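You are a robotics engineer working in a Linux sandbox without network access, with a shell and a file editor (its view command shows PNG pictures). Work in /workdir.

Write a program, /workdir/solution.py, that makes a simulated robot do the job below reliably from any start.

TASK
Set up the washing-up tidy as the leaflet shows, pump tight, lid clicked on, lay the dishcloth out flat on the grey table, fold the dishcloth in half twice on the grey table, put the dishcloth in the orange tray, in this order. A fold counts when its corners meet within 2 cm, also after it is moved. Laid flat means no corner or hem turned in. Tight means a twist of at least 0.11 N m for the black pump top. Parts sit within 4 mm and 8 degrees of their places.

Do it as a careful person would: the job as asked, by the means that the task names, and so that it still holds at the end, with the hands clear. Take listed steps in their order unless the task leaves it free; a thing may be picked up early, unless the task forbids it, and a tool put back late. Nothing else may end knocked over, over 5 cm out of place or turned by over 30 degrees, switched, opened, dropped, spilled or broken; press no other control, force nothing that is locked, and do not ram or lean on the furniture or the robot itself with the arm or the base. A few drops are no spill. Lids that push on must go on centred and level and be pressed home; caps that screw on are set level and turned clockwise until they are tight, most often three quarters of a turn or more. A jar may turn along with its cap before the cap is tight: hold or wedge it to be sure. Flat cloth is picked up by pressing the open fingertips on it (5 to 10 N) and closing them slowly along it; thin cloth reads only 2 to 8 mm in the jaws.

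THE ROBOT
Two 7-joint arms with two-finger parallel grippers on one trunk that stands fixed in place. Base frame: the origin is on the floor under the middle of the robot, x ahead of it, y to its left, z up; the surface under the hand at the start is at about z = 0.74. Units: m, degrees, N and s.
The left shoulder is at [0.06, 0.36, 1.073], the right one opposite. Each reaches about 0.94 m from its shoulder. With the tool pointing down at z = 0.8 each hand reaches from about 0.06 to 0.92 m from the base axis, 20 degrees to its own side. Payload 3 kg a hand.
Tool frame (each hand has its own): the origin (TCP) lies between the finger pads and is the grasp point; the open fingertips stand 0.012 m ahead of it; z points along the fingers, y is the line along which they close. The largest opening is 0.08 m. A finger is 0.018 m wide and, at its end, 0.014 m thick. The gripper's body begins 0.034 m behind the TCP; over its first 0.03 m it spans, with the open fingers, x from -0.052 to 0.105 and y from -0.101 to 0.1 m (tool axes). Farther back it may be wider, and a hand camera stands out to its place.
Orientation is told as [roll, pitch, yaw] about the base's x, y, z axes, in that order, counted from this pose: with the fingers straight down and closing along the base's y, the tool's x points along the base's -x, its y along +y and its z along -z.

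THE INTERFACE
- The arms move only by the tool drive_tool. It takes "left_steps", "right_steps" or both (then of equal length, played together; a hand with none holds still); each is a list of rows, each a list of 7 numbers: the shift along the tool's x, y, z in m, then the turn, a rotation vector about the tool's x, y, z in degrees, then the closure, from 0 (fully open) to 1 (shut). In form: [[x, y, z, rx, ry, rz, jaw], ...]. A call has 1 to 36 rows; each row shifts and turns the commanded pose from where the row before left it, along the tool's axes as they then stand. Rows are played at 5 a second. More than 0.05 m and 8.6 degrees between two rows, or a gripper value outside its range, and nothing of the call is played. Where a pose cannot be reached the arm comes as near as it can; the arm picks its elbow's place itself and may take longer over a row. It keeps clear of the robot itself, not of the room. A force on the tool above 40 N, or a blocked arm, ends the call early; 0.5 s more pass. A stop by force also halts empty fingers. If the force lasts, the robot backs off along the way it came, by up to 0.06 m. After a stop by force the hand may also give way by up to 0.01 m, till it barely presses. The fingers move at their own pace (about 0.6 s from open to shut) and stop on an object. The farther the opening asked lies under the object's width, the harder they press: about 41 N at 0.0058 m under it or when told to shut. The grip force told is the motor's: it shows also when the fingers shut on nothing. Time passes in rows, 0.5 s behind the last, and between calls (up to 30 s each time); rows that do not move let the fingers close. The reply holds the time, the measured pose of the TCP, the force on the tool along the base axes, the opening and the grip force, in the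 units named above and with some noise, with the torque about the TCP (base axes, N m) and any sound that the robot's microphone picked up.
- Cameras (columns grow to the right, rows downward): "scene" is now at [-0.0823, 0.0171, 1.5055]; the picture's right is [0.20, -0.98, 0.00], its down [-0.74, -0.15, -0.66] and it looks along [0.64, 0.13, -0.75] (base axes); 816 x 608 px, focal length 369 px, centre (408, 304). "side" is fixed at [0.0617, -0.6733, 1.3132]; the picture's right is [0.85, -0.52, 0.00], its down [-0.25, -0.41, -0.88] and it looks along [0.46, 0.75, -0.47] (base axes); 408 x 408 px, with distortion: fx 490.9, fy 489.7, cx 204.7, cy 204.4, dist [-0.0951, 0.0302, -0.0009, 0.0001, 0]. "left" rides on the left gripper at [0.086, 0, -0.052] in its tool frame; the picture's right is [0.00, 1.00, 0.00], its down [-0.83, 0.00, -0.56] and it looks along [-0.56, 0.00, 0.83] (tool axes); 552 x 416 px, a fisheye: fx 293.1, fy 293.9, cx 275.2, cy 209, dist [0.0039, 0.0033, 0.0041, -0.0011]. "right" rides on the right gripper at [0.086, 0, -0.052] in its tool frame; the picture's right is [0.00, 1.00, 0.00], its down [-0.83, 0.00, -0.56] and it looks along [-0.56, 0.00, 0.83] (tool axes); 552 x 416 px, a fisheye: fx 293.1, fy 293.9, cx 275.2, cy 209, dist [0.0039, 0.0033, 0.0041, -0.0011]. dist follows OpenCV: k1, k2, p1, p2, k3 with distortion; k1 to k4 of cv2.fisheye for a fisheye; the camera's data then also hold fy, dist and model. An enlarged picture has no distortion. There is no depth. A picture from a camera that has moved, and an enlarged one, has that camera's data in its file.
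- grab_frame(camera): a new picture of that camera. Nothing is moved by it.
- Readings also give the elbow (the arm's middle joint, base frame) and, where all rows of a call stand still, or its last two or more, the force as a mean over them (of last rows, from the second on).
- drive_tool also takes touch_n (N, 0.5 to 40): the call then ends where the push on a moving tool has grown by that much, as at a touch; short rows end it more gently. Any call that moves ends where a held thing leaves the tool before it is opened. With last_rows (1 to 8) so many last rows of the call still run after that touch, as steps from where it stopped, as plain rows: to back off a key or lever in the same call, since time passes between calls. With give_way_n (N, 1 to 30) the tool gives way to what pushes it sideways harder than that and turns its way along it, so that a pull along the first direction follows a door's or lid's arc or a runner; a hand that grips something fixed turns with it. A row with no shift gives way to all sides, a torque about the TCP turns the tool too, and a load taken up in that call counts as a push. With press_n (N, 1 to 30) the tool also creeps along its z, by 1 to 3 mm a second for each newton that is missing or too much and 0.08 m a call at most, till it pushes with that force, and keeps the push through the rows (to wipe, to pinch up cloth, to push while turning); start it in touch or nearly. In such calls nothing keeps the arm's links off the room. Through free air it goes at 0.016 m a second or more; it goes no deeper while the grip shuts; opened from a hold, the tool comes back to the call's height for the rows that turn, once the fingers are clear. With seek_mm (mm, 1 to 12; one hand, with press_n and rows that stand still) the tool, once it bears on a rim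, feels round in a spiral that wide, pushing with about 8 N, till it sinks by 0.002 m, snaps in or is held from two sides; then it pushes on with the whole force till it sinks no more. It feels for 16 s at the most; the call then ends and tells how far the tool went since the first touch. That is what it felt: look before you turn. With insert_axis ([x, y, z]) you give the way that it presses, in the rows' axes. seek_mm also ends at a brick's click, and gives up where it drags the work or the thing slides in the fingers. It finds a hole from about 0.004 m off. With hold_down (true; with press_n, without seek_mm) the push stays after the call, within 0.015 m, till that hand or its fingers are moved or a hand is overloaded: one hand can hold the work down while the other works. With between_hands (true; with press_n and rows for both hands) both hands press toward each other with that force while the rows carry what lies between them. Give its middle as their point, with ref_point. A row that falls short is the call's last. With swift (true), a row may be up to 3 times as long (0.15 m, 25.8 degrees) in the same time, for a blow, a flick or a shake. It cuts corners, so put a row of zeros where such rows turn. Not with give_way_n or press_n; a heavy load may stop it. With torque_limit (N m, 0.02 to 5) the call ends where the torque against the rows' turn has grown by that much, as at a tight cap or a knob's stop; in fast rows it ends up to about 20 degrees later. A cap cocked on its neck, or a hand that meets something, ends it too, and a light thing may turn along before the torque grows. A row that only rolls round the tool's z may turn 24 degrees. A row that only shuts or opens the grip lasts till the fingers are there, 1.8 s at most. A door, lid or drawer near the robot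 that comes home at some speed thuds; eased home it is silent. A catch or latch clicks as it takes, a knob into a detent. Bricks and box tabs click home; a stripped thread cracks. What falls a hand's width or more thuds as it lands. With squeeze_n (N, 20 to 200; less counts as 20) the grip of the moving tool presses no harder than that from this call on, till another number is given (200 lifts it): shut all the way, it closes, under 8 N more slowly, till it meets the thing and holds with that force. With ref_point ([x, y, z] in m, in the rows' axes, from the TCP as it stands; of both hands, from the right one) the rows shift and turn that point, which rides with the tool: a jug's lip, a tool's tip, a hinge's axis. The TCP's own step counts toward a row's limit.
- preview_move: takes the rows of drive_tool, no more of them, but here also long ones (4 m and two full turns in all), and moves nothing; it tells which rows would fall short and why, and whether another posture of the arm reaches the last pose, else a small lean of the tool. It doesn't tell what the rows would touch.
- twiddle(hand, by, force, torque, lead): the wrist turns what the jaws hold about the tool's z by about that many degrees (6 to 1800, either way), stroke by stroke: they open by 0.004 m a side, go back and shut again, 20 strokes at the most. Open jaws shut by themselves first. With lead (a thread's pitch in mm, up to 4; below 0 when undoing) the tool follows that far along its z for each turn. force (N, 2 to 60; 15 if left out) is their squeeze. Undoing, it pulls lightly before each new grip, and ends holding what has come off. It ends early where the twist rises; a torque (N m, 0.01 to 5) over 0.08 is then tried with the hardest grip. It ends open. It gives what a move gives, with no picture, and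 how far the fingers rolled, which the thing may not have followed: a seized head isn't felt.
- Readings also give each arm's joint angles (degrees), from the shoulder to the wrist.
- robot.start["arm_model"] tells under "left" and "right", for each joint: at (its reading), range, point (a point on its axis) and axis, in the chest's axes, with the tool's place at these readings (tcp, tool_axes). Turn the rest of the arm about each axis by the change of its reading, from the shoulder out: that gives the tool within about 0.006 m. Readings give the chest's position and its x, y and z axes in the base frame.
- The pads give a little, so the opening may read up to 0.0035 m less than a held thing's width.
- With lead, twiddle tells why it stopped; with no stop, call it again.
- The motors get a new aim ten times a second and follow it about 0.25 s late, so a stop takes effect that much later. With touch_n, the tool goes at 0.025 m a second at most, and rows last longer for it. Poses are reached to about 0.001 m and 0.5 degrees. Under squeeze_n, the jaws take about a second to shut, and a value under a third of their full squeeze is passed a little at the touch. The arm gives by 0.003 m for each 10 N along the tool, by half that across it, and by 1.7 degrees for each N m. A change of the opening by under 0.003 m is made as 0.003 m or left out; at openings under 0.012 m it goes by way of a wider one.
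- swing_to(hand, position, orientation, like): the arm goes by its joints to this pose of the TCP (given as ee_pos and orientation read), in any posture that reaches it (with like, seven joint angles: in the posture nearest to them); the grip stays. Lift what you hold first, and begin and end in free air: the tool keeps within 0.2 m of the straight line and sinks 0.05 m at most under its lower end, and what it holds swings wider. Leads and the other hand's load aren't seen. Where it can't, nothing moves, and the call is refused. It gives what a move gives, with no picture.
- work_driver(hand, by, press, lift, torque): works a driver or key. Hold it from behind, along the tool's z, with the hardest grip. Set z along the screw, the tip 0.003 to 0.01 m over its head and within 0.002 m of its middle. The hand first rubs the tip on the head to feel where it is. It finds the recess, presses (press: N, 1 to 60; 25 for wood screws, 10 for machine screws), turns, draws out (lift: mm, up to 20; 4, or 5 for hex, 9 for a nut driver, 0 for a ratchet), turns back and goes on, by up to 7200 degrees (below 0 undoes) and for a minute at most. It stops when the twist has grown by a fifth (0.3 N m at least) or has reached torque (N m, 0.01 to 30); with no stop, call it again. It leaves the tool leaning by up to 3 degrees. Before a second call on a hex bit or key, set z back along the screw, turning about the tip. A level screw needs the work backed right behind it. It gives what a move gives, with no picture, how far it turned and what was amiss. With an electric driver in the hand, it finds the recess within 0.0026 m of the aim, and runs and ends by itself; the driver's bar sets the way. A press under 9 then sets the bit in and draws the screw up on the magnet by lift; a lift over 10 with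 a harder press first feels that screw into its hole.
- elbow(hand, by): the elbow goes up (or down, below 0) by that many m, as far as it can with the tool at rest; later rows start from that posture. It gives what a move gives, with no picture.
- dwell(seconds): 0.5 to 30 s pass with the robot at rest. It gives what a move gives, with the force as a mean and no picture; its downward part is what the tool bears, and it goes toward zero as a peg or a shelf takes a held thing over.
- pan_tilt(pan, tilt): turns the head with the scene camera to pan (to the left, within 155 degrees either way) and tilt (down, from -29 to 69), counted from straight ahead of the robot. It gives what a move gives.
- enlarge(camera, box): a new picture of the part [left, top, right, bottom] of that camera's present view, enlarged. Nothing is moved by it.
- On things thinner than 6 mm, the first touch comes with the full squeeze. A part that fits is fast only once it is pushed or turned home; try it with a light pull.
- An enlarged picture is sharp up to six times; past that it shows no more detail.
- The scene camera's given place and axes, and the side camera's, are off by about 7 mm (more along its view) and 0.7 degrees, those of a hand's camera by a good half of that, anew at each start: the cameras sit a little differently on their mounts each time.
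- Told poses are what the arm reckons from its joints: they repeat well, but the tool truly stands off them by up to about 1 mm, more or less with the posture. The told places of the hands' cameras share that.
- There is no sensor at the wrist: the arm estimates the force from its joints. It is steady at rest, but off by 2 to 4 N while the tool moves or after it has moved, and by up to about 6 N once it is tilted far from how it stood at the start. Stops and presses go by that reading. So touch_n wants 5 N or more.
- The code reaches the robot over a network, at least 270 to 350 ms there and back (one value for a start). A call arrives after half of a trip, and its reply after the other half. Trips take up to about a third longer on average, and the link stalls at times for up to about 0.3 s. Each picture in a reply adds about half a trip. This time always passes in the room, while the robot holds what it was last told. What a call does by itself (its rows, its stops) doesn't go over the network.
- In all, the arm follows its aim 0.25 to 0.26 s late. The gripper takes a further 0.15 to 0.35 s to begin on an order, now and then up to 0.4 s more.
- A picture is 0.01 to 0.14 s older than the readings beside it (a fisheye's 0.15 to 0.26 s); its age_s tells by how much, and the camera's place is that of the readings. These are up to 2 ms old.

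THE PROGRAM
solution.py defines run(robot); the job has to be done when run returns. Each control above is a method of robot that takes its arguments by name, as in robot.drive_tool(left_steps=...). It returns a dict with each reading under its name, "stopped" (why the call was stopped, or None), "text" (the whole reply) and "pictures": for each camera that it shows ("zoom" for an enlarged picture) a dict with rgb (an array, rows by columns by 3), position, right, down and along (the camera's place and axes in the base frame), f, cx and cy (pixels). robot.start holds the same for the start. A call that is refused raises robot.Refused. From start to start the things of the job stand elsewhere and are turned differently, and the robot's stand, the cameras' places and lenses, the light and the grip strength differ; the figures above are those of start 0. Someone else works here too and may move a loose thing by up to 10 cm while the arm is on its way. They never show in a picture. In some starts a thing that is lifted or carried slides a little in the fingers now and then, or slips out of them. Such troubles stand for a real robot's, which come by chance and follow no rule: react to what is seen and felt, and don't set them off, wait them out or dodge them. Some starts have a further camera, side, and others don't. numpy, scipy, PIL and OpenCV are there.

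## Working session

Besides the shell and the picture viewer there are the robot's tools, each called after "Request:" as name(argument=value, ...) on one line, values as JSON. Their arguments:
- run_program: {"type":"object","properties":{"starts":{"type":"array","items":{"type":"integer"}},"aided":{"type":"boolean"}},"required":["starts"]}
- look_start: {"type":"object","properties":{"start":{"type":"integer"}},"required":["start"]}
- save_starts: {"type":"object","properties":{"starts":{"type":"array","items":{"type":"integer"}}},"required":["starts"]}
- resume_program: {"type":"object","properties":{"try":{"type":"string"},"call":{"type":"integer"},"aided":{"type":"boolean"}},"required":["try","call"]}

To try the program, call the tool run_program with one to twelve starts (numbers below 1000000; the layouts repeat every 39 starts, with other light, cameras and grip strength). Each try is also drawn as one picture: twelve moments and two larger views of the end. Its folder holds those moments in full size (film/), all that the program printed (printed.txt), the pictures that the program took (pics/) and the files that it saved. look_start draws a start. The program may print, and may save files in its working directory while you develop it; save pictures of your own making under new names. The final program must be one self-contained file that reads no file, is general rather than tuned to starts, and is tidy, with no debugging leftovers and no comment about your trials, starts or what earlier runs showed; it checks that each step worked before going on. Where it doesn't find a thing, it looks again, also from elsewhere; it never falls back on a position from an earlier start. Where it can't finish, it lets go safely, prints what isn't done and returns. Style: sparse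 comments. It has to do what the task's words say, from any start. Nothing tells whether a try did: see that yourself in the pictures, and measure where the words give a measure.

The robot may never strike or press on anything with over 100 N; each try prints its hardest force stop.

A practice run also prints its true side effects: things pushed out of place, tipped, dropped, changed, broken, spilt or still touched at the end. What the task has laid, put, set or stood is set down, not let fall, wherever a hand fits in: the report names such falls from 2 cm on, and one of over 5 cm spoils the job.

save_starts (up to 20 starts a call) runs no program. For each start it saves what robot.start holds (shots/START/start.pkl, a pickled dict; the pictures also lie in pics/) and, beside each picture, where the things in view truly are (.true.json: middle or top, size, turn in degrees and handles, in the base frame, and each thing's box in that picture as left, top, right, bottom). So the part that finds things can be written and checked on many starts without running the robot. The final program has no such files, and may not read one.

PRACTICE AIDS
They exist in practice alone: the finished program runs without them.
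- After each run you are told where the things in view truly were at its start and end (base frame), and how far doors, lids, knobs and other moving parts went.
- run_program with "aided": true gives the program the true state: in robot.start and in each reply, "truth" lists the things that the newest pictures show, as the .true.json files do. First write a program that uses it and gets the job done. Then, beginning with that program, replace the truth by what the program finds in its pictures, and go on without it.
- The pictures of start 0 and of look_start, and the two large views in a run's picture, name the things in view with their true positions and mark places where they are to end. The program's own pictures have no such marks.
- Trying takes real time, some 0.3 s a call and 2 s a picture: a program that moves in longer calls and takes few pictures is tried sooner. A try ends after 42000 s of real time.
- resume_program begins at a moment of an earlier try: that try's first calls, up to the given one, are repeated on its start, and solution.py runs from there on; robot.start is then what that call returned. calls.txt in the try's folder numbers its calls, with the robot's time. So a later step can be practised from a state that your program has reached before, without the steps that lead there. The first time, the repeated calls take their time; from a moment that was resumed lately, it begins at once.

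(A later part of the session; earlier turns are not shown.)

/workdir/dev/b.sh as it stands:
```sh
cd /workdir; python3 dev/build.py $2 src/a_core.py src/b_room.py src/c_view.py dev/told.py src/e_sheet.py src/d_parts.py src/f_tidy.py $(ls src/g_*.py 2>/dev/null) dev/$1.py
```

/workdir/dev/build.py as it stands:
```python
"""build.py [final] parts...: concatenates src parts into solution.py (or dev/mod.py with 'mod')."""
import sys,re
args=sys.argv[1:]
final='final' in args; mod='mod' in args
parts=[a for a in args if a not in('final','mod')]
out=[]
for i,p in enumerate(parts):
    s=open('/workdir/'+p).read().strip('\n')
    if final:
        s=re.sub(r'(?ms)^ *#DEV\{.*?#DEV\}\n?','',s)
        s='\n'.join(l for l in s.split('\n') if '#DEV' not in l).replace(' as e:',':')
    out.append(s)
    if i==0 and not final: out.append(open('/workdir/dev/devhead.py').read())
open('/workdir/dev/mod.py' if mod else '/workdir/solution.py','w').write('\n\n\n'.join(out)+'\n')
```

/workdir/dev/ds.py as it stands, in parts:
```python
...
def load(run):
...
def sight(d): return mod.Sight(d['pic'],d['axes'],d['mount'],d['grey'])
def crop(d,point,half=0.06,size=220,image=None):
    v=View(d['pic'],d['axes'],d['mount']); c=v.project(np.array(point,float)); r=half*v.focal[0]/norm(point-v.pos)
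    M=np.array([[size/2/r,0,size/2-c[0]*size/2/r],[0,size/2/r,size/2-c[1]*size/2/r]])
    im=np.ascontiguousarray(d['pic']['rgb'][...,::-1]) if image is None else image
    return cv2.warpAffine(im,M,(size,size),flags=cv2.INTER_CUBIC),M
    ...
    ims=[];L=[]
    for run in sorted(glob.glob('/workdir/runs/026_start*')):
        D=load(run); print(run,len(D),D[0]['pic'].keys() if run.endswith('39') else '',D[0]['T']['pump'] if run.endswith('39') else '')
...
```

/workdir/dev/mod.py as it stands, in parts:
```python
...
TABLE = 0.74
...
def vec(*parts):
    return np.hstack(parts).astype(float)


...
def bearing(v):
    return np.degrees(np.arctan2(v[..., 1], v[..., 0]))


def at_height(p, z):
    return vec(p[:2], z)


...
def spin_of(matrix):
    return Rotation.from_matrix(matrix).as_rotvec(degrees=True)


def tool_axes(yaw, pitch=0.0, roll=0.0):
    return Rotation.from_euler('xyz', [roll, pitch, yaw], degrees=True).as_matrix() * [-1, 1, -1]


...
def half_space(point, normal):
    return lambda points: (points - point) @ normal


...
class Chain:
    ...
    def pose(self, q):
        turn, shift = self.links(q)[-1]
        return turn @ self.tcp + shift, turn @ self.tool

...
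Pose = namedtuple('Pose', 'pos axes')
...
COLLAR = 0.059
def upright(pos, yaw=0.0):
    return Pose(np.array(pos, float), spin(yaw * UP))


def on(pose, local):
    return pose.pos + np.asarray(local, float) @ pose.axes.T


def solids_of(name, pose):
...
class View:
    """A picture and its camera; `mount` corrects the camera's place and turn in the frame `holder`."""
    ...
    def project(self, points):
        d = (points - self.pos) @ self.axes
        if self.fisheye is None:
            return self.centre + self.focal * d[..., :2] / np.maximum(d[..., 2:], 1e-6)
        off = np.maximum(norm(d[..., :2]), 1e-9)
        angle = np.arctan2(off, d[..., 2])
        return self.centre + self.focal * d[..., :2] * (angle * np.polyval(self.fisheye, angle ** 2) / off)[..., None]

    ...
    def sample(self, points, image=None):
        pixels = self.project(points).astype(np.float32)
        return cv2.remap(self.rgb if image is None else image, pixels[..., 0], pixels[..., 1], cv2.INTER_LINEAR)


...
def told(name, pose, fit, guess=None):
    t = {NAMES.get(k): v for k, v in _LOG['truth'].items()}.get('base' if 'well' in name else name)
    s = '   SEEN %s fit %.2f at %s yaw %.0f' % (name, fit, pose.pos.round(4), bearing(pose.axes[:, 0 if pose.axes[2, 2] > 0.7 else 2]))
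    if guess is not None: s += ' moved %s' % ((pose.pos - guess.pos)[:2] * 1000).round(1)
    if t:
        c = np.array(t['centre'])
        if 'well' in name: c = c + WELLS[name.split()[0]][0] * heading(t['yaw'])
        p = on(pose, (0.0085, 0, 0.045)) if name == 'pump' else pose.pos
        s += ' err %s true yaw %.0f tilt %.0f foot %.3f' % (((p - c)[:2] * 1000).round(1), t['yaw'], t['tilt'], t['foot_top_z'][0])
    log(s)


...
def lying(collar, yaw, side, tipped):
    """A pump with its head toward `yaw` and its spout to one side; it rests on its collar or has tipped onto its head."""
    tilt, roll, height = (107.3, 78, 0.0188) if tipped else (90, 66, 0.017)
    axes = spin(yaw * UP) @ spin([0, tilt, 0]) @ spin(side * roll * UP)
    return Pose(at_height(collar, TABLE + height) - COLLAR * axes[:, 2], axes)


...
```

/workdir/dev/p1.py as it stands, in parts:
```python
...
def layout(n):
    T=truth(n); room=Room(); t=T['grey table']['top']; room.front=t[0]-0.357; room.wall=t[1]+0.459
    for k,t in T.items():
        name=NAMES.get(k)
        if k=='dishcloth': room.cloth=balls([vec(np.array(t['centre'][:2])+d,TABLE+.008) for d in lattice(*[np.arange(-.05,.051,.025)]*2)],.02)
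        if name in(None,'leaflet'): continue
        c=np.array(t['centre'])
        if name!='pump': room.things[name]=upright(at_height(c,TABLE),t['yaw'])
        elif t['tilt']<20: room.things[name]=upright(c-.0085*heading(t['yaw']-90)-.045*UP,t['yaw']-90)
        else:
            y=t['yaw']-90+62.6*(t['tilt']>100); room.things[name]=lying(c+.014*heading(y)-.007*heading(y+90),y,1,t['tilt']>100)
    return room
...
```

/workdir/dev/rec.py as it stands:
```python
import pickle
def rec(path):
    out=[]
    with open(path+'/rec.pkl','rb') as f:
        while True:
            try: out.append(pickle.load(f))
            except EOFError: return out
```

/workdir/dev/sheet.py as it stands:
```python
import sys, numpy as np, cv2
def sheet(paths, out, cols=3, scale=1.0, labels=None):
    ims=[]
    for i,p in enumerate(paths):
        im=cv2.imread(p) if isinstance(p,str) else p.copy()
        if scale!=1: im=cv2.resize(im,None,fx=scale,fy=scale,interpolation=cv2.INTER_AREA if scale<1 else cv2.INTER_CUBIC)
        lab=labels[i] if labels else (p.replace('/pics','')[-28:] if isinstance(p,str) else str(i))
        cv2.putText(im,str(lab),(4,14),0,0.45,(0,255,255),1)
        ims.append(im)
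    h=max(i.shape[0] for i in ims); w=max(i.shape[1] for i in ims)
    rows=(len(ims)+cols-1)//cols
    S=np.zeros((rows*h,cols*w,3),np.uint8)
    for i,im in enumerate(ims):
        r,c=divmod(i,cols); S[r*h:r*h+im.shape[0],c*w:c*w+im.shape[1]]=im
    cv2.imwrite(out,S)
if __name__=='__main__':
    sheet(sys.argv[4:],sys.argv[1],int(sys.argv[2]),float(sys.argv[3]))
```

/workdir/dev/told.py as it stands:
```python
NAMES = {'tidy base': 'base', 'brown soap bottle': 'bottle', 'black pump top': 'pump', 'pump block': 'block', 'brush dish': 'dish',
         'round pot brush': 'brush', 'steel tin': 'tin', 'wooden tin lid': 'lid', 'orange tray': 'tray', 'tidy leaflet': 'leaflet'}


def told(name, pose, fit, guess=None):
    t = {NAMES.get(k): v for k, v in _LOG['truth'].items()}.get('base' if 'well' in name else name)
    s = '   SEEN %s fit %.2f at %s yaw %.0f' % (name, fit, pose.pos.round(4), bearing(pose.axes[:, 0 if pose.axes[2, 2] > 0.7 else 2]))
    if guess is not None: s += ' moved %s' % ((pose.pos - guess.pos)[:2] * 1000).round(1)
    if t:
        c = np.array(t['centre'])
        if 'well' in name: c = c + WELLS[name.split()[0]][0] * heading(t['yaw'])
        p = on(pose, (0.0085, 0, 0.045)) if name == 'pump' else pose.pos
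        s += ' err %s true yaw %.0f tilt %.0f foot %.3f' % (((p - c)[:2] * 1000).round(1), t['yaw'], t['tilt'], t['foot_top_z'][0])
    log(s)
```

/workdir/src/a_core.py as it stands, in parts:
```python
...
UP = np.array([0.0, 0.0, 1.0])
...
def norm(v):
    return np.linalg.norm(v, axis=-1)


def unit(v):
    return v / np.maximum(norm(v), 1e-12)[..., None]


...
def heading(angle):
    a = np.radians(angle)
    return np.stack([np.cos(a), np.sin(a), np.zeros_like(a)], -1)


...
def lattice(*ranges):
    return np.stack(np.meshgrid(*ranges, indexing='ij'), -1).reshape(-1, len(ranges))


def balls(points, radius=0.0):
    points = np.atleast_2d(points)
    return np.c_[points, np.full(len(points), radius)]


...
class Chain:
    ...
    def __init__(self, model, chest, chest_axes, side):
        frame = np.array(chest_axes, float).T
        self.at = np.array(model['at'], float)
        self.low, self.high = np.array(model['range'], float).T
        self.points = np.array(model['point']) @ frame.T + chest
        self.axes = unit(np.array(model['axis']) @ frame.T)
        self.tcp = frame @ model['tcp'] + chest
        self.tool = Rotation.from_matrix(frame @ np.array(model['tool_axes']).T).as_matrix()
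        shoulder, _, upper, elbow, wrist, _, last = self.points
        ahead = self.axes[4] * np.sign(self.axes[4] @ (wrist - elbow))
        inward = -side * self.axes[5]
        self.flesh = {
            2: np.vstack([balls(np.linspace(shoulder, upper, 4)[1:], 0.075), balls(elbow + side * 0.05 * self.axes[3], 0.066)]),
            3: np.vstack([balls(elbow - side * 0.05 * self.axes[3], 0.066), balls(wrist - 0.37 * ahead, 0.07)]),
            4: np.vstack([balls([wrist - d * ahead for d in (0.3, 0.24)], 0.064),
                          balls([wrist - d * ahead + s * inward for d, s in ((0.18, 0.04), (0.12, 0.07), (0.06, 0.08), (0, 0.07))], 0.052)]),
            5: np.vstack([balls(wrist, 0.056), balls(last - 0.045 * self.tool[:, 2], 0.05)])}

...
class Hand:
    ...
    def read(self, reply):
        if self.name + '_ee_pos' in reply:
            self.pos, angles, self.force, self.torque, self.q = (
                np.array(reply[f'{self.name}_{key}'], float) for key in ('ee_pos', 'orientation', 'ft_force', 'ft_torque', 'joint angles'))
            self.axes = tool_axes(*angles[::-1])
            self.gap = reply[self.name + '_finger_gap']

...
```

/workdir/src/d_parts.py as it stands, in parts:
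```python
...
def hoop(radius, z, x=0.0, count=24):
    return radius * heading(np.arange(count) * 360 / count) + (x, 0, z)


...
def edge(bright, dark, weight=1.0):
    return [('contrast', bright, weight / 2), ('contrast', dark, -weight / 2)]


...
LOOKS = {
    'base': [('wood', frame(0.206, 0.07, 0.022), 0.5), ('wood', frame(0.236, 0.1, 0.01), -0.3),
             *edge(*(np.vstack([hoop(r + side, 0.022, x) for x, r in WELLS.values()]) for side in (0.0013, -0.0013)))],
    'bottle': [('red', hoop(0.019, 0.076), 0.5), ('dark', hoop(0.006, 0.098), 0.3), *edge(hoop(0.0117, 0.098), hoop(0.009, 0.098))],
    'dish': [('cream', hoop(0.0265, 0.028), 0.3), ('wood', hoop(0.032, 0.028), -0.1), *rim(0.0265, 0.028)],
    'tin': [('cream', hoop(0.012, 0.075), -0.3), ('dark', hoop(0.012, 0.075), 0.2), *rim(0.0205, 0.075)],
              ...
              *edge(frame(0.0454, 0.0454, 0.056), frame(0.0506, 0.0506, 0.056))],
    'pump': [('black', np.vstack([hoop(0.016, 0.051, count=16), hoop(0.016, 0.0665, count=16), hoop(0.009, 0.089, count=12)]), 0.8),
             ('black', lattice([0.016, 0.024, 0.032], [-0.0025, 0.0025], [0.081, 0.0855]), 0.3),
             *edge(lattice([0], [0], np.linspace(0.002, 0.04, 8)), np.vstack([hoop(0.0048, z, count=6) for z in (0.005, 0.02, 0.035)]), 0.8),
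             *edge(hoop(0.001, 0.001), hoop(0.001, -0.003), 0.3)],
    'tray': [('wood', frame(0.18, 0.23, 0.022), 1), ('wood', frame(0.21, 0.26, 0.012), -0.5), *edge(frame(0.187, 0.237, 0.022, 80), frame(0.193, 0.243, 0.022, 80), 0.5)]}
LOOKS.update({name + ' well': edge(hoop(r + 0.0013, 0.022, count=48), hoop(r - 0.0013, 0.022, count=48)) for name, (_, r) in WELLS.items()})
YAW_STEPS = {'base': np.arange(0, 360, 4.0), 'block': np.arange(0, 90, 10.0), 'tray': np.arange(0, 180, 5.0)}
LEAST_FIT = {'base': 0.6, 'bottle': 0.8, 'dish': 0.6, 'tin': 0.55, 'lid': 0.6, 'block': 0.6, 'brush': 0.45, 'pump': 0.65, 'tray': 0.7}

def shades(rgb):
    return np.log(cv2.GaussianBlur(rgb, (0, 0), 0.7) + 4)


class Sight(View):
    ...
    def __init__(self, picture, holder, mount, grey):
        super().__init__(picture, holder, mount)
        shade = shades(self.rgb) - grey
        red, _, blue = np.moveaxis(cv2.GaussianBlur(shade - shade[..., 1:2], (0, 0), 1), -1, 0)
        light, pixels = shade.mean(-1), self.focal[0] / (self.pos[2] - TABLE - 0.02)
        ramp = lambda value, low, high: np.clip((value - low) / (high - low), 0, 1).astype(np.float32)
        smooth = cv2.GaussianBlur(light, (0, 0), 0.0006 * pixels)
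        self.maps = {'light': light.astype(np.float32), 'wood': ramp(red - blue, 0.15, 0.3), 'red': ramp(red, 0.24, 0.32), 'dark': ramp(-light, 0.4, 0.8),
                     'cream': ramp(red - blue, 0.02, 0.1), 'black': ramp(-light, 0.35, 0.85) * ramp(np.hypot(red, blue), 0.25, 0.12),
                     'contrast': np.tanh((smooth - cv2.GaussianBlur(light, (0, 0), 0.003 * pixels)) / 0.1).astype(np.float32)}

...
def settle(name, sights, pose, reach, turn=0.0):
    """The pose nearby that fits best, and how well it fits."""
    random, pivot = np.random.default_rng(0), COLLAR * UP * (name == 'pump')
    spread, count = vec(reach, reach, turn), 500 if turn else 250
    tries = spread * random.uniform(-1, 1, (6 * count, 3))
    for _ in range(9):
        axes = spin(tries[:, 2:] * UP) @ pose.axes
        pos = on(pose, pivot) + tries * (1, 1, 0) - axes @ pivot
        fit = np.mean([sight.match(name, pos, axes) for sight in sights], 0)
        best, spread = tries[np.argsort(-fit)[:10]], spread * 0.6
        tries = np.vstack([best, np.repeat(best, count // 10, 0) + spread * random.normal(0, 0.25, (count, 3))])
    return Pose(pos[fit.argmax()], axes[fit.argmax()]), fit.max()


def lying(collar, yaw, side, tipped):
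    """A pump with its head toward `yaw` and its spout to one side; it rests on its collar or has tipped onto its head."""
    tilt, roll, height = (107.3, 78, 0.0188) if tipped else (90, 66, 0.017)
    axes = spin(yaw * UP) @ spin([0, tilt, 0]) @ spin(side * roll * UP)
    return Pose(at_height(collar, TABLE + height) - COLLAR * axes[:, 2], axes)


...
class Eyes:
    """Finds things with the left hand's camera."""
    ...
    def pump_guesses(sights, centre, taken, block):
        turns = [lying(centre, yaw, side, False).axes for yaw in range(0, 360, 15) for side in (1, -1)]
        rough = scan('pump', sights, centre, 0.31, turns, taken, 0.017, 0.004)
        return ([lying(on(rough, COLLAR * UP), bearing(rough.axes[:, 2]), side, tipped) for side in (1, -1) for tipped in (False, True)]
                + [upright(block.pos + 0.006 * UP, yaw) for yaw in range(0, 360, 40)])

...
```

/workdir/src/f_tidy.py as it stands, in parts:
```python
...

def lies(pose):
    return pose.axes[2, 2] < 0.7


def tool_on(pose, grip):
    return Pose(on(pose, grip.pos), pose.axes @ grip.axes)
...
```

```bash
cd /workdir; grep -n 'PLAN strokes' -A22 runs/026_start51/log.txt | cut -c1-220 | head -44; ls runs | tr '\n' ' ' | cut -c1-900
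```

```text
158:PLAN strokes 3.2 15 -100
159:PLAN strokes 2.5 -15 30
160-  #92 t257.4 swing  L[0.8693,0.3602,0.9585] o[10.4,-27.0,40.0] F[2.2,0.7,1.1] T[0.02,0.18,0.15] g0.0801  
161-  #93 t259.5 swing  L[0.8653,0.3896,0.9209] o[0.1,-14.9,30.2] F[0.3,-0.1,1.5] T[0.07,0.01,0.07] g0.0801  
162-  #94 t260.6 drive[1]  L[0.8652,0.3896,0.9214] o[0.1,-14.9,30.1] F[0.1,-0.2,1.2] T[0.07,-0.02,0.02] g0.0801  
163-  #95 t-1.0 grab_ {'camera': 'left'}   
164-   SEEN pump fit 1.30 at [0.8859 0.4067 0.789 ] yaw 57 moved [ 7.7 11.5] err [20.5 12.9] true yaw -153 tilt 16 foot 0.787
165-   SEEN base fit 0.78 at [0.8504 0.3222 0.74  ] yaw -102 moved [-0.7 -2.1] err [-2.6 -1.8] true yaw -102 tilt 0 foot 0.740
166-  #96 t263.2 drive[4]  L[0.8862,0.4076,0.851] o[0.1,-14.9,30.1] F[1.9,-1.4,1.8] T[0.2,0.16,0.06] g0.0801  
167-  #97 t265.2 drive[1]  L[0.886,0.4065,0.8512] o[0.1,-14.9,30.1] F[1.7,-1.7,0.7] T[0.15,0.08,0.04] g0.0360  
168-  #98 t268.9 drive[13]  L[0.8845,0.403,0.8534] o[-0.9,-15.3,-59.4] F[-3.6,-7.7,12.4] T[0.07,0.55,0.34] g0.0360  
169-   stroke late 0 turn 90 force 12 twist 0.34 z 0.8534
170-  #99 t271.4 drive[2]  L[0.886,0.4066,0.8507] o[0.0,-15.0,-60.0] F[0.7,-1.6,1.3] T[0.24,0.11,0.03] g0.0798  
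171-  #100 t274.7 drive[12]  L[0.8857,0.4065,0.8519] o[-0.2,-14.9,30.1] F[1.0,-1.0,1.9] T[0.1,0.1,0.27] g0.0798  
172-  #101 t276.6 drive[1]  L[0.8856,0.4067,0.852] o[-0.1,-14.8,30.0] F[0.8,-1.1,4.0] T[0.14,0.2,0.09] g0.0343  
173-  #102 t280.0 drive[13]  L[0.8872,0.4047,0.8527] o[0.3,-14.9,-36.6] F[0.8,-0.7,3.2] T[0.06,0.2,0.18] g0.0000 STOP:row 11 (left hand): the held thing left the tool 
174-TROUBLE the pump jams
175-  #103 t281.1 drive[1]  L[0.8873,0.4047,0.8528] o[0.3,-15.0,-36.6] F[0.9,-0.7,2.1] T[0.05,0.2,0.18] g0.0000  
176-  #104 t282.6 drive[1]  L[0.8873,0.4047,0.8528] o[0.3,-15.0,-36.6] F[0.9,-0.6,2.1] T[0.04,0.19,0.17] g0.0119  
177-  #105 t284.4 drive[5]  L[0.8874,0.4052,0.9401] o[0.3,-14.9,-36.6] F[0.7,-0.4,0.2] T[0.02,0.16,0.0] g0.0119  
178-  #106 t287.5 swing  L[0.7195,0.3399,1.1592] o[0.0,22.0,29.9] F[1.7,-1.0,-0.2] T[0.09,0.06,0.1] g0.0119  
179-  #107 t-1.0 enlar {'camera': 'left', 'box': [110, 0, 440, 295]}   {'1.20 times; it has an f, cx and cy of its own': ''}
180-  #108 t290.8 swing  L[0.6605,0.2706,1.1222] o[-0.1,6.8,79.9] F[-0.6,-1.7,0.4] T[0.36,0.07,-0.01] g0.0119  
181-  #109 t-1.0 enlar {'camera': 'left', 'box': [110, 0, 440, 295]}   {'1.20 times; it has an f, cx and cy of its own': ''}
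--
191:PLAN strokes 3.0 -15 40
192-  #113 t306.5 swing  L[0.7676,0.3406,1.0526] o[3.2,-2.3,-33.2] F[1.6,-0.2,1.1] T[0.03,0.12,-0.02] g0.0801  
193-  #114 t309.1 swing  L[0.8639,0.4274,0.9209] o[-0.2,-14.9,40.1] F[1.1,-0.8,-0.4] T[0.05,0.12,0.19] g0.0801  
194-  #115 t310.1 drive[1]  L[0.8638,0.4272,0.9209] o[-0.1,-14.9,39.9] F[1.1,-0.7,-0.5] T[0.04,0.1,0.2] g0.0801  
195-  #116 t-1.0 grab_ {'camera': 'left'}   
196-   SEEN pump fit 1.18 at [0.8693 0.4218 0.786 ] yaw 29 moved [ 5.4 -5.2] err [7.7 3.9] true yaw 82 tilt 17 foot 0.787
197-   SEEN base fit 0.43 at [0.8304 0.3626 0.74  ] yaw -118 moved [-0.8 -2.5] err [-2.6 -2.4] true yaw -118 tilt 0 foot 0.740
198-  #117 t312.6 drive[3]  L[0.869,0.4214,0.8507] o[-0.1,-14.9,39.9] F[2.4,0.9,0.0] T[-0.09,0.2,0.19] g0.0801  
199-  #118 t314.4 drive[1]  L[0.8691,0.4219,0.8511] o[-0.1,-14.9,39.9] F[2.4,1.5,0.1] T[-0.12,0.21,0.18] g0.0325  
200-  #119 t317.9 drive[13]  L[0.8692,0.4234,0.8504] o[0.0,-14.7,-49.8] F[-2.2,1.9,6.8] T[0.12,0.31,0.21] g0.0325  
201-   stroke late 0 turn 90 force 7 twist 0.21 z 0.8504
202-  #120 t319.8 drive[2]  L[0.869,0.422,0.8506] o[0.0,-15.0,-49.8] F[1.0,-0.8,1.7] T[0.11,0.22,0.0] g0.0798  
203-  #121 t323.1 drive[12]  L[0.8699,0.4206,0.8538] o[-0.3,-14.9,40.2] F[2.1,-1.7,5.1] T[0.03,0.4,0.2] g0.0798  
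204-  #122 t325.0 drive[1]  L[0.8699,0.4219,0.8542] o[-0.3,-15.3,40.3] F[0.6,0.2,5.0] T[0.19,0.04,0.2] g0.0339  
205-  #123 t328.5 drive[13]  L[0.8691,0.4221,0.8476] o[-0.1,-14.9,-50.0] F[0.9,0.1,0.8] T[0.2,0.12,0.0] g0.0336  
206-   stroke late 0 turn 90 force 1 twist 0.00 z 0.8476
207-  #124 t330.6 drive[2]  L[0.8691,0.4216,0.8512] o[0.0,-14.8,-49.9] F[1.0,-1.2,-0.4] T[0.16,0.19,-0.06] g0.0801  
208-  #125 t333.8 drive[12]  L[0.8694,0.4211,0.8524] o[-0.1,-14.9,39.9] F[-0.9,-1.4,1.8] T[0.24,-0.18,-0.11] g0.0801  
209-  #126 t335.7 drive[1]  L[0.8692,0.4216,0.852] o[0.0,-14.9,39.8] F[-0.7,-1.1,1.2] T[0.18,-0.14,-0.07] g0.0329  
002_start3 003_start3 004_start0 005_start0 005_start1 005_start2 006_start0 006_start117 006_start156 006_start195 006_start234 006_start273 006_start312 006_start351 006_start39 006_start390 006_start429 006_start78 007_start11 007_start128 007_start50 007_start89 008_start15 008_start3 009_start0 009_start3 009_start45 009_start47 010_start1 010_start14 010_start15 010_start4 010_start44 010_start54 010_start93 010_start94 011_start132 011_start15 011_start166 011_start54 011_start93 012_start93 013_start0 013_start10 013_start11 013_start12 013_start14 013_start15 013_start16 013_start17 013_start19 013_start4 013_start7 013_start9 014_start0 014_start10 014_start11 014_start12 014_start14 014_start15 014_start16 014_start17 014_start19 014_start4 014_start7 014_start9 015_start0 015_start10 015_start11 015_start12 015_start13 015_start14 015_start15 015_start16 015_start19 015_start
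```

```bash
cd /workdir; python3 - <<'EOF'
s=open('src/a_core.py').read()
s=s.replace("5: np.vstack([balls(wrist, 0.056), balls(last - 0.045 * self.tool[:, 2], 0.05)])}",
 "5: np.vstack([balls(np.linspace(wrist, last - 0.145 * self.tool[:, 2], 3), 0.054), balls(last - 0.045 * self.tool[:, 2], 0.05)])}")
open('src/a_core.py','w').write(s)
s=open('src/d_parts.py').read()
s=s.replace('''    'pump': [('black', np.vstack([hoop(0.016, 0.051, count=16), hoop(0.016, 0.0665, count=16), hoop(0.009, 0.089, count=12)]), 0.8),
             ('black', lattice([0.016, 0.024, 0.032], [-0.0025, 0.0025], [0.081, 0.0855]), 0.3),
             *edge(lattice([0], [0], np.linspace(0.002, 0.04, 8)), np.vstack([hoop(0.0048, z, count=6) for z in (0.005, 0.02, 0.035)]), 0.8),
             *edge(hoop(0.001, 0.001), hoop(0.001, -0.003), 0.3)],
''','''    'pump': [('black', np.vstack([hoop(0.012, 0.054, count=8), hoop(0.012, 0.064, count=8), hoop(0.005, 0.085, count=6)]), 0.6),
             ('black', lattice([0.016, 0.023, 0.03], [0], [0.0833]), 0.15), ('contrast', lattice([0], [0], np.linspace(0.003, 0.035, 8)), 0.25)],
''')
s=s.replace('''YAW_STEPS =''','''# Cylinders whose outlines show: (foot, axis, radius, length, weight), with a negative weight for a bright one.
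SHAPES = {'pump': [((0, 0, 0.05), UP, 0.017, 0.0175, 0.6), ((0, 0, 0.0785), UP, 0.0095, 0.0115, 0.3),
                   ((0.008, 0, 0.0833), heading(0), 0.0037, 0.026, 0.4), ((0, 0, 0), UP, 0.003, 0.045, -0.4)],
          'bottle': [((0, 0, 0), UP, 0.025, 0.075, 0.6)]}
YAW_STEPS =''')
s=s.replace('''def shades(rgb):''','''def outline(eye, foot, axis, radius, low, high):
    """Points round a cylinder as it shows from `eye`, for many poses at once."""
    height = ((eye - foot) * axis).sum(-1, keepdims=True)
    near = eye - foot - height * axis
    graze = np.arccos(np.minimum(radius / norm(near), 1))[:, None]
    ends = [(z, np.where(facing, np.pi + (np.pi - graze) * share, graze * share))
            for z, facing in ((low, height < low), (high, height > high)) for share in np.linspace(-0.8, 0.8, int(2 + 500 * radius))]
    sides = [(z, side * graze) for z in np.linspace(low, high, int(3 + 200 * (high - low)))[1:-1] for side in (1, -1)]
    near = unit(near)
    return np.stack([foot + z * axis + radius * (np.cos(a) * near + np.sin(a) * np.cross(axis, near)) for z, a in ends + sides], 1)


def shades(rgb):''')
open('src/d_parts.py','w').write(s)
EOF
grep -n "def match" -A4 src/d_parts.py
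```

```text
75:    def match(self, name, pos, axes):
76-        """How well the thing would fit at each of these poses."""
77-        return sum(weight * self.sample(points @ np.swapaxes(axes, -1, -2) + pos[:, None], self.maps[kind]).mean(-1) for kind, points, weight in LOOKS[name])
78-
79-
```

```bash
cd /workdir; python3 - <<'EOF'
s=open('src/d_parts.py').read()
old=s[s.index("    ends = [(z, np.where(facing"):s.index("def shades(rgb):")]
s=s.replace(old,'''    arc, line = np.linspace(-0.8, 0.8, int(2 + 500 * radius)), np.linspace(low, high, int(3 + 200 * (high - low)))[1:-1]
    ends = [np.where(facing, np.pi + (np.pi - graze) * arc, graze * arc) for facing in (height < low, height > high)]
    angles = np.hstack(ends + [side * graze * np.ones_like(line) for side in (1, -1)])[..., None]
    along = vec(np.full_like(arc, low), np.full_like(arc, high), line, line)[:, None]
    near, axis = unit(near)[:, None], axis[:, None]
    return foot[:, None] + along * axis + radius * (np.cos(angles) * near + np.sin(angles) * np.cross(axis, near))


''')
s=s.replace('''        return sum(weight * self.sample(points @ np.swapaxes(axes, -1, -2) + pos[:, None], self.maps[kind]).mean(-1) for kind, points, weight in LOOKS[name])
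''','''        looks = [(kind, points @ np.swapaxes(axes, -1, -2) + pos[:, None], weight) for kind, points, weight in LOOKS[name]]
        for foot, axis, radius, length, weight in SHAPES.get(name, ()):
            looks += edge(*(outline(self.pos, pos + axes @ foot, axes @ axis, radius + d, -d, length + d) for d in (0.0012, -0.0012)), weight)
        return sum(weight * self.sample(points, self.maps[kind]).mean(-1) for kind, points, weight in looks)
''')
s=s.replace('''        smooth = cv2.GaussianBlur(light, (0, 0), 0.0006 * pixels)
''','''        smooth = cv2.GaussianBlur(light, (0, 0), 0.0006 * pixels)
        around = np.minimum(cv2.morphologyEx(smooth, cv2.MORPH_CLOSE, np.ones((int(0.075 * pixels),) * 2, np.uint8)), 0)
''').replace("'black': ramp(-light, 0.35, 0.85)","'black': ramp(around - light, 0.3, 0.7)")
open('src/d_parts.py','w').write(s)
EOF
sh dev/b.sh r_asm mod; cd dev; cat > v9.py <<'EOF'
"""Pump search in the survey pictures of run 026."""
from ds import *
import time
from sheet import sheet
mod.told=lambda *a:None
ims=[];L=[]
for run in sorted(glob.glob('/workdir/runs/026_start*'))[int(sys.argv[1])::2]:
    D=load(run); groups=[];cur=[]
    for d in D[1:]:
        if d['wide'] or (cur and d['n']-cur[-1]['n']>5): 
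            cur=[]
        if not d['wide']:
            cur.append(d)
            if len(cur)==3: groups.append(cur); cur=[]
    last=None;cnt=0
    for g in groups:
        T=g[-1]['T']; t=T['pump']
        if abs(T['bottle']['tilt'])>10 or (t['tilt']<80 and norm(np.subtract(t['centre'],T['block']['centre'])[:2])>.02): continue
        if last==t['centre'] : continue
        last=t['centre']
        tb=T['grey table']['top']; front,wall=tb[0]-.357,tb[1]+.459
        taken=[half_space(vec(front,0,0),vec(1,0,0)),half_space(vec(0,wall,0),vec(0,-1,0))]
        P={k:upright(at_height(np.array(T[k]['centre']),TABLE),T[k]['yaw']) for k in('base','bottle','dish','tin','lid','block','brush')}
        for k,p in P.items(): taken+=solids_of(k,p)
        S=[sight(d) for d in g]; t0=time.time()
        G=Eyes.pump_guesses(S,vec(front+.23,wall-.24,TABLE),taken,P['block'])
        F=[settle('pump',S,x,0.008,20) for x in G]; k=int(np.argmax([f[1] for f in F])); p,fit=F[k]
        print(run[-2:],g[0]['n'],'fit %.2f'%fit,'k',k,np.round([f[1] for f in F[:4]],2),'stand %.2f'%max(f[1] for f in F[4:]),'err',((on(p,(.0085,0,.045))-t['centre'])*1000).round(1),'tilt %.0f/%.0f'%(np.degrees(np.arccos(p.axes[2,2])),t['tilt']),'yaw %.0f/%.0f'%(bearing(p.axes[:,2 if k<4 else 0]),t['yaw']),'%.1fs'%(time.time()-t0))
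EOF
(python3 v9.py 0 > v/o0.txt & python3 v9.py 1 > v/o1.txt; wait); cat v/o0.txt v/o1.txt
```

```text
39 5 fit 1.71 k 0 [1.71 1.45 1.55 1.28] stand 0.27 err [-0.3 -1.5 -0.5] tilt 90/90 yaw -155/-64 11.5s
42 5 fit 1.68 k 0 [1.68 1.22 1.54 1.2 ] stand 0.32 err [-0.1 -0.  -0.5] tilt 90/90 yaw 138/-131 11.2s
42 50 fit 1.75 k 0 [1.75 1.46 1.58 1.38] stand 0.32 err [ 0.7  2.3 -0.5] tilt 90/90 yaw 59/150 10.4s
45 5 fit 1.65 k 0 [1.65 1.29 1.37 1.21] stand 0.24 err [ 0.6 -0.2 -0.5] tilt 90/90 yaw 6/96 10.4s
45 67 fit 1.35 k 0 [1.35 1.25 1.09 1.  ] stand 0.26 err [ 0.1 -2.4 -0.5] tilt 90/90 yaw -91/-1 11.0s
48 5 fit 1.55 k 1 [1.2  1.55 0.97 1.25] stand 0.24 err [2.3 0.8 0.3] tilt 107/107 yaw -4/25 9.4s
48 40 fit 1.48 k 1 [1.14 1.48 0.83 1.17] stand 0.25 err [1.6 0.7 0.3] tilt 107/107 yaw -8/21 10.4s
48 76 fit 1.43 k 1 [1.11 1.43 0.96 1.24] stand 0.25 err [0.1 1.7 0.3] tilt 107/107 yaw -58/-30 10.7s
50 5 fit 1.68 k 0 [1.68 1.4  1.41 1.29] stand 0.27 err [ 2.2  1.1 -0.5] tilt 90/90 yaw -129/-38 11.0s
52 5 fit 1.63 k 0 [1.63 1.47 1.46 1.3 ] stand 0.39 err [ 2.6  0.6 -0.5] tilt 90/90 yaw 68/158 11.0s
52 57 fit 1.59 k 0 [1.59 1.3  1.38 0.98] stand 0.32 err [ 2.4 -1.6 -0.5] tilt 90/90 yaw 1/90 11.4s
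40 5 fit 1.63 k 0 [1.63 1.42 1.46 1.31] stand 0.34 err [-0.6 -0.5 -0.5] tilt 90/90 yaw 34/125 11.5s
43 5 fit 1.65 k 0 [1.65 1.22 1.51 1.1 ] stand 0.36 err [-1.3  1.7 -0.5] tilt 90/90 yaw 104/-164 9.9s
47 5 fit 1.73 k 0 [1.73 1.64 1.47 1.34] stand 0.32 err [-0.8 -4.8 -0.5] tilt 90/90 yaw -101/-11 10.5s
49 5 fit 1.14 k 9 [0.79 0.73 0.81 0.79] stand 1.14 err [2.7 0.7 0. ] tilt 0/0 yaw -155/-66 8.6s
51 5 fit 1.60 k 0 [1.6  1.23 1.39 1.23] stand 0.22 err [-1.6  1.7 -0.5] tilt 90/90 yaw 41/133 8.7s
51 50 fit 1.46 k 0 [1.46 1.26 1.22 0.98] stand 0.23 err [-2.  -1.3 -0.5] tilt 90/90 yaw -33/57 9.7s
55 5 fit 1.59 k 1 [1.33 1.59 1.09 1.4 ] stand 0.35 err [-0.4  0.3  0.3] tilt 107/107 yaw -81/-52 10.8s
55 48 fit 0.76 k 3 [0.7  0.71 0.73 0.76] stand 0.30 err [-97.2 177.7   0.3] tilt 107/108 yaw -125/-118 10.6s
```

```bash
cd /workdir/dev; cat > v10.py <<'EOF'
from ds import *
from sheet import sheet
mod.told=lambda *a:None
def true_pump(t,side=1):
    c=np.array(t['centre'])
    if t['tilt']<20: return upright(c-.0085*heading(t['yaw']-90)-.045*UP,t['yaw']-90)
    y=t['yaw']-90+62.6*(t['tilt']>100); p=lying(c,y,1,t['tilt']>100); d=c-on(p,(.0085,0,.045)); return Pose(p.pos+d*(1,1,0),p.axes)
def draw(d,name,poses,centre,half=.055,size=300):
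    im,M=crop(d,centre,half,size); im=np.clip(im*1.6,0,255).astype(np.uint8); v=View(d['pic'],d['axes'],d['mount'])
    for p,col in zip(poses,((0,255,0),(0,0,255))):
        for foot,axis,r,l,w in mod.SHAPES[name]:
            for x in v.project(mod.outline(v.pos,(p.pos+p.axes@foot)[None],(p.axes@axis)[None],r,0,l)[0]): cv2.circle(im,tuple((M@np.r_[x,1]).round().astype(int).tolist()),1,col,-1)
    return im
if __name__=='__main__':
  ims=[];L=[]
  for s,ns in ((47,(9,11,13,15,17,66)),(52,(5,7,9,45,65)),(42,(38,58)),(49,(5,7,9,21,38)),(40,(38,52,58)),(55,(38,)),(48,(32,64))):
    D={d['n']:d for d in load('/workdir/runs/026_start%d'%s)}
    for n in ns:
        if n not in D: continue
        d=D[n]; t=d['T']['pump']; p0=true_pump(t); S=[sight(d)]
        p,fit=settle('pump',S,p0,.008,20); ims.append(draw(d,'pump',[p0,p],np.array(t['centre']))); L.append('%d#%d %.2f %s %.0f'%(s,n,fit,((on(p,COLLAR*UP)-on(p0,COLLAR*UP))[:2]*1000).round(1),norm(spin_of(p.axes@p0.axes.T))))
  sheet(ims,'v/a.png',6,1,L)
EOF
python3 v10.py
```

```text
(no output)
```

View /workdir/dev/v/a.png

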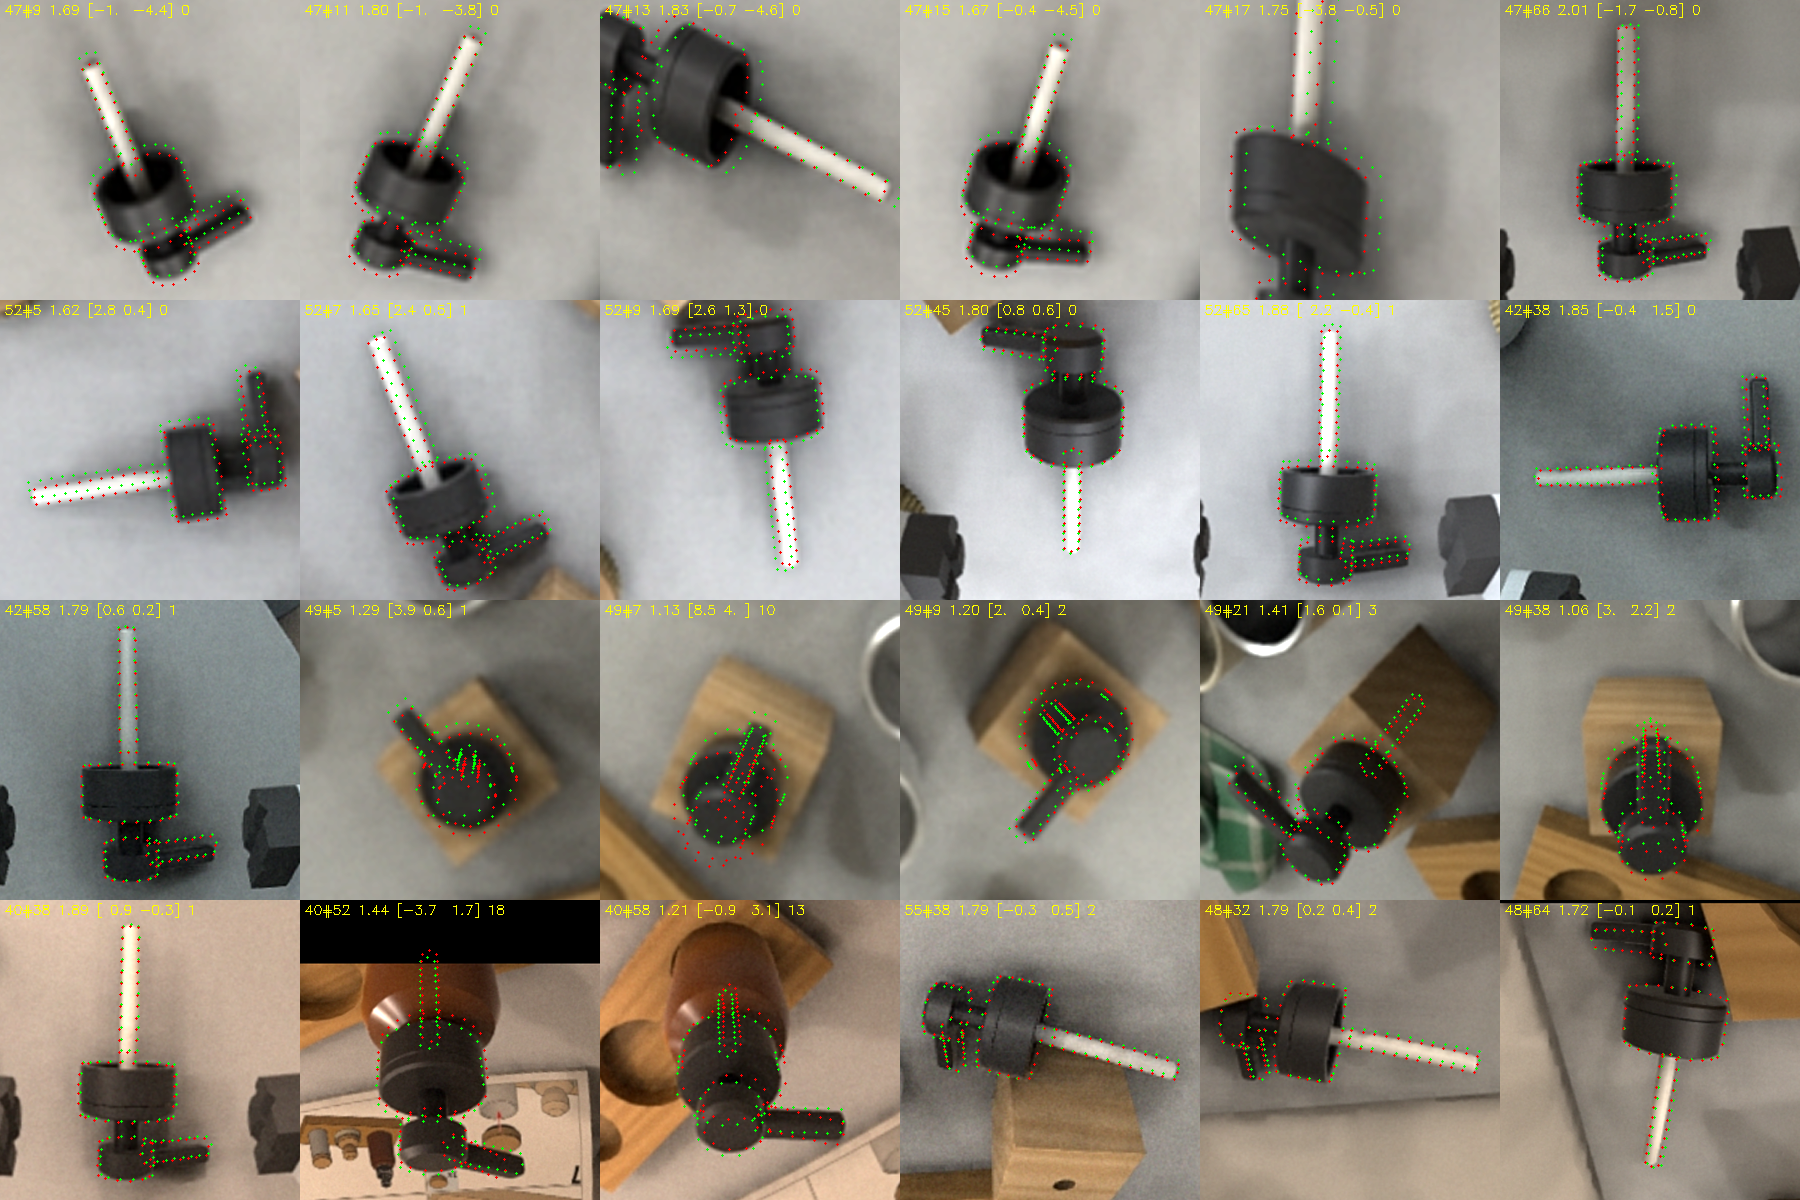

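```bash
cd /workdir; python3 - <<'EOF'
s=open('src/d_parts.py').read()
s=s.replace('''    'pump': [('black', np.vstack([hoop(0.012, 0.054, count=8), hoop(0.012, 0.064, count=8), hoop(0.005, 0.085, count=6)]), 0.6),
             ('black', lattice([0.016, 0.023, 0.03], [0], [0.0833]), 0.15), ('contrast', lattice([0], [0], np.linspace(0.003, 0.035, 8)), 0.25)],
''','''    'pump head': [('black', np.vstack([hoop(0.012, 0.054, count=8), hoop(0.012, 0.064, count=8), hoop(0.005, 0.085, count=6)]), 0.6),
                  ('black', lattice([0.016, 0.023, 0.03], [0], [0.0833]), 0.15)],
''')
s=s.replace('''LOOKS.update({name + ' well\'''','''LOOKS['pump'] = LOOKS['pump head'] + [('contrast', lattice([0], [0], np.linspace(0.003, 0.035, 8)), 0.25)]
LOOKS.update({name + ' well\'''')
s=s.replace('''SHAPES = {'pump': [((0, 0, 0.05), UP, 0.017, 0.0175, 0.6), ((0, 0, 0.0785), UP, 0.0095, 0.0115, 0.3),
                   ((0.008, 0, 0.0833), heading(0), 0.0037, 0.026, 0.4), ((0, 0, 0), UP, 0.003, 0.045, -0.4)],
          'bottle': [((0, 0, 0), UP, 0.025, 0.075, 0.6)]}
''','''SHAPES = {'pump head': [((0, 0, 0.05), UP, 0.017, 0.0175, 0.6), ((0, 0, 0.0785), UP, 0.0095, 0.0115, 0.3), ((0.008, 0, 0.0833), heading(0), 0.0037, 0.026, 0.4)],
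          'bottle': [((0, 0, 0), UP, 0.025, 0.075, 0.6)]}
SHAPES['pump'] = SHAPES['pump head'] + [((0, 0, 0), UP, 0.003, 0.045, -0.4)]
''')
s=s.replace('''    spread, count = vec(reach''','''    if name == 'pump' and not lies(pose):
        name = 'pump head'
    spread, count = vec(reach''')
s=s.replace('''def lying(collar''','''def lies(pose):
    return pose.axes[2, 2] < 0.7


def lying(collar''')
open('src/d_parts.py','w').write(s)
s=open('src/f_tidy.py').read()
s=s.replace('''def lies(pose):
    return pose.axes[2, 2] < 0.7


''','')
open('src/f_tidy.py','w').write(s)
EOF
sh dev/b.sh r_asm mod; cd dev; cat > v11.py <<'EOF'
from v10 import *
ims=[];L=[]
for s,ns in ((49,(5,7,9,21,38)),(40,(52,58)),(42,(73,79)),(52,(82,86))):
    D={d['n']:d for d in load('/workdir/runs/026_start%d'%s)}
    for n in ns:
        if n not in D: print('no',s,n); continue
        d=D[n]; t=d['T']['pump']; p0=true_pump(t); S=[sight(d)]
        p,fit=settle('pump',S,p0,.008,20); ims.append(draw(d,'pump head',[p0,p],on(p0,UP*.07),.04,360)); L.append('%d#%d %.2f %s %.0f'%(s,n,fit,((on(p,COLLAR*UP)-on(p0,COLLAR*UP))[:2]*1000).round(1),spin_of(p.axes@p0.axes.T)[2]))
sheet(ims,'v/a.png',5,1,L)
ims=[];L=[];E=[]
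for run in sorted(glob.glob('/workdir/runs/026_start*')):
    for d in load(run):
        t=d['T'].get('bottle'); tp=d['T']['pump']
        if not d['wide'] or t['tilt']>3 or 'bottle' not in d['fresh'] or norm((d['pos']-t['centre'])[:2])>.02 or (tp['tilt']<30 and norm(np.subtract(tp['centre'],t['centre'])[:2])<.02 and tp['foot_top_z'][0]<.8) or t['foot_top_z'][0]>.75: continue
        p0=upright(at_height(t['centre'],t['foot_top_z'][0])); S=[sight(d)]; r=[]
        sh=mod.SHAPES.pop('bottle'); r.append(settle('bottle',S,p0,.012)); mod.SHAPES['bottle']=sh; r.append(settle('bottle',S,p0,.012))
        e=[(p.pos-p0.pos)@tool_axes(bearing(-d['axes'][:,0]))*1000 for p,_ in r]; E.append([x[:2] for x in e])
        ims.append(draw(d,'bottle',[p0,r[1][0]],p0.pos+.06*UP,.06,260)); L.append('%s#%d %s %s'%(run[-2:],d['n'],e[0][:2].round(1),e[1][:2].round(1)))
print(np.mean(E,0),np.std(E,0),np.abs(E).max(0)); sheet(ims,'v/b.png',7,1,L)
EOF
python3 v11.py
```

```text
no 42 79
[[-1.38142229 -0.01380699]
 [-1.53835067 -0.34978263]] [[1.52595743 0.86665941]
 [1.46551685 0.86411105]] [[5.41848444 1.76250592]
 [5.39726966 1.604548  ]]
```

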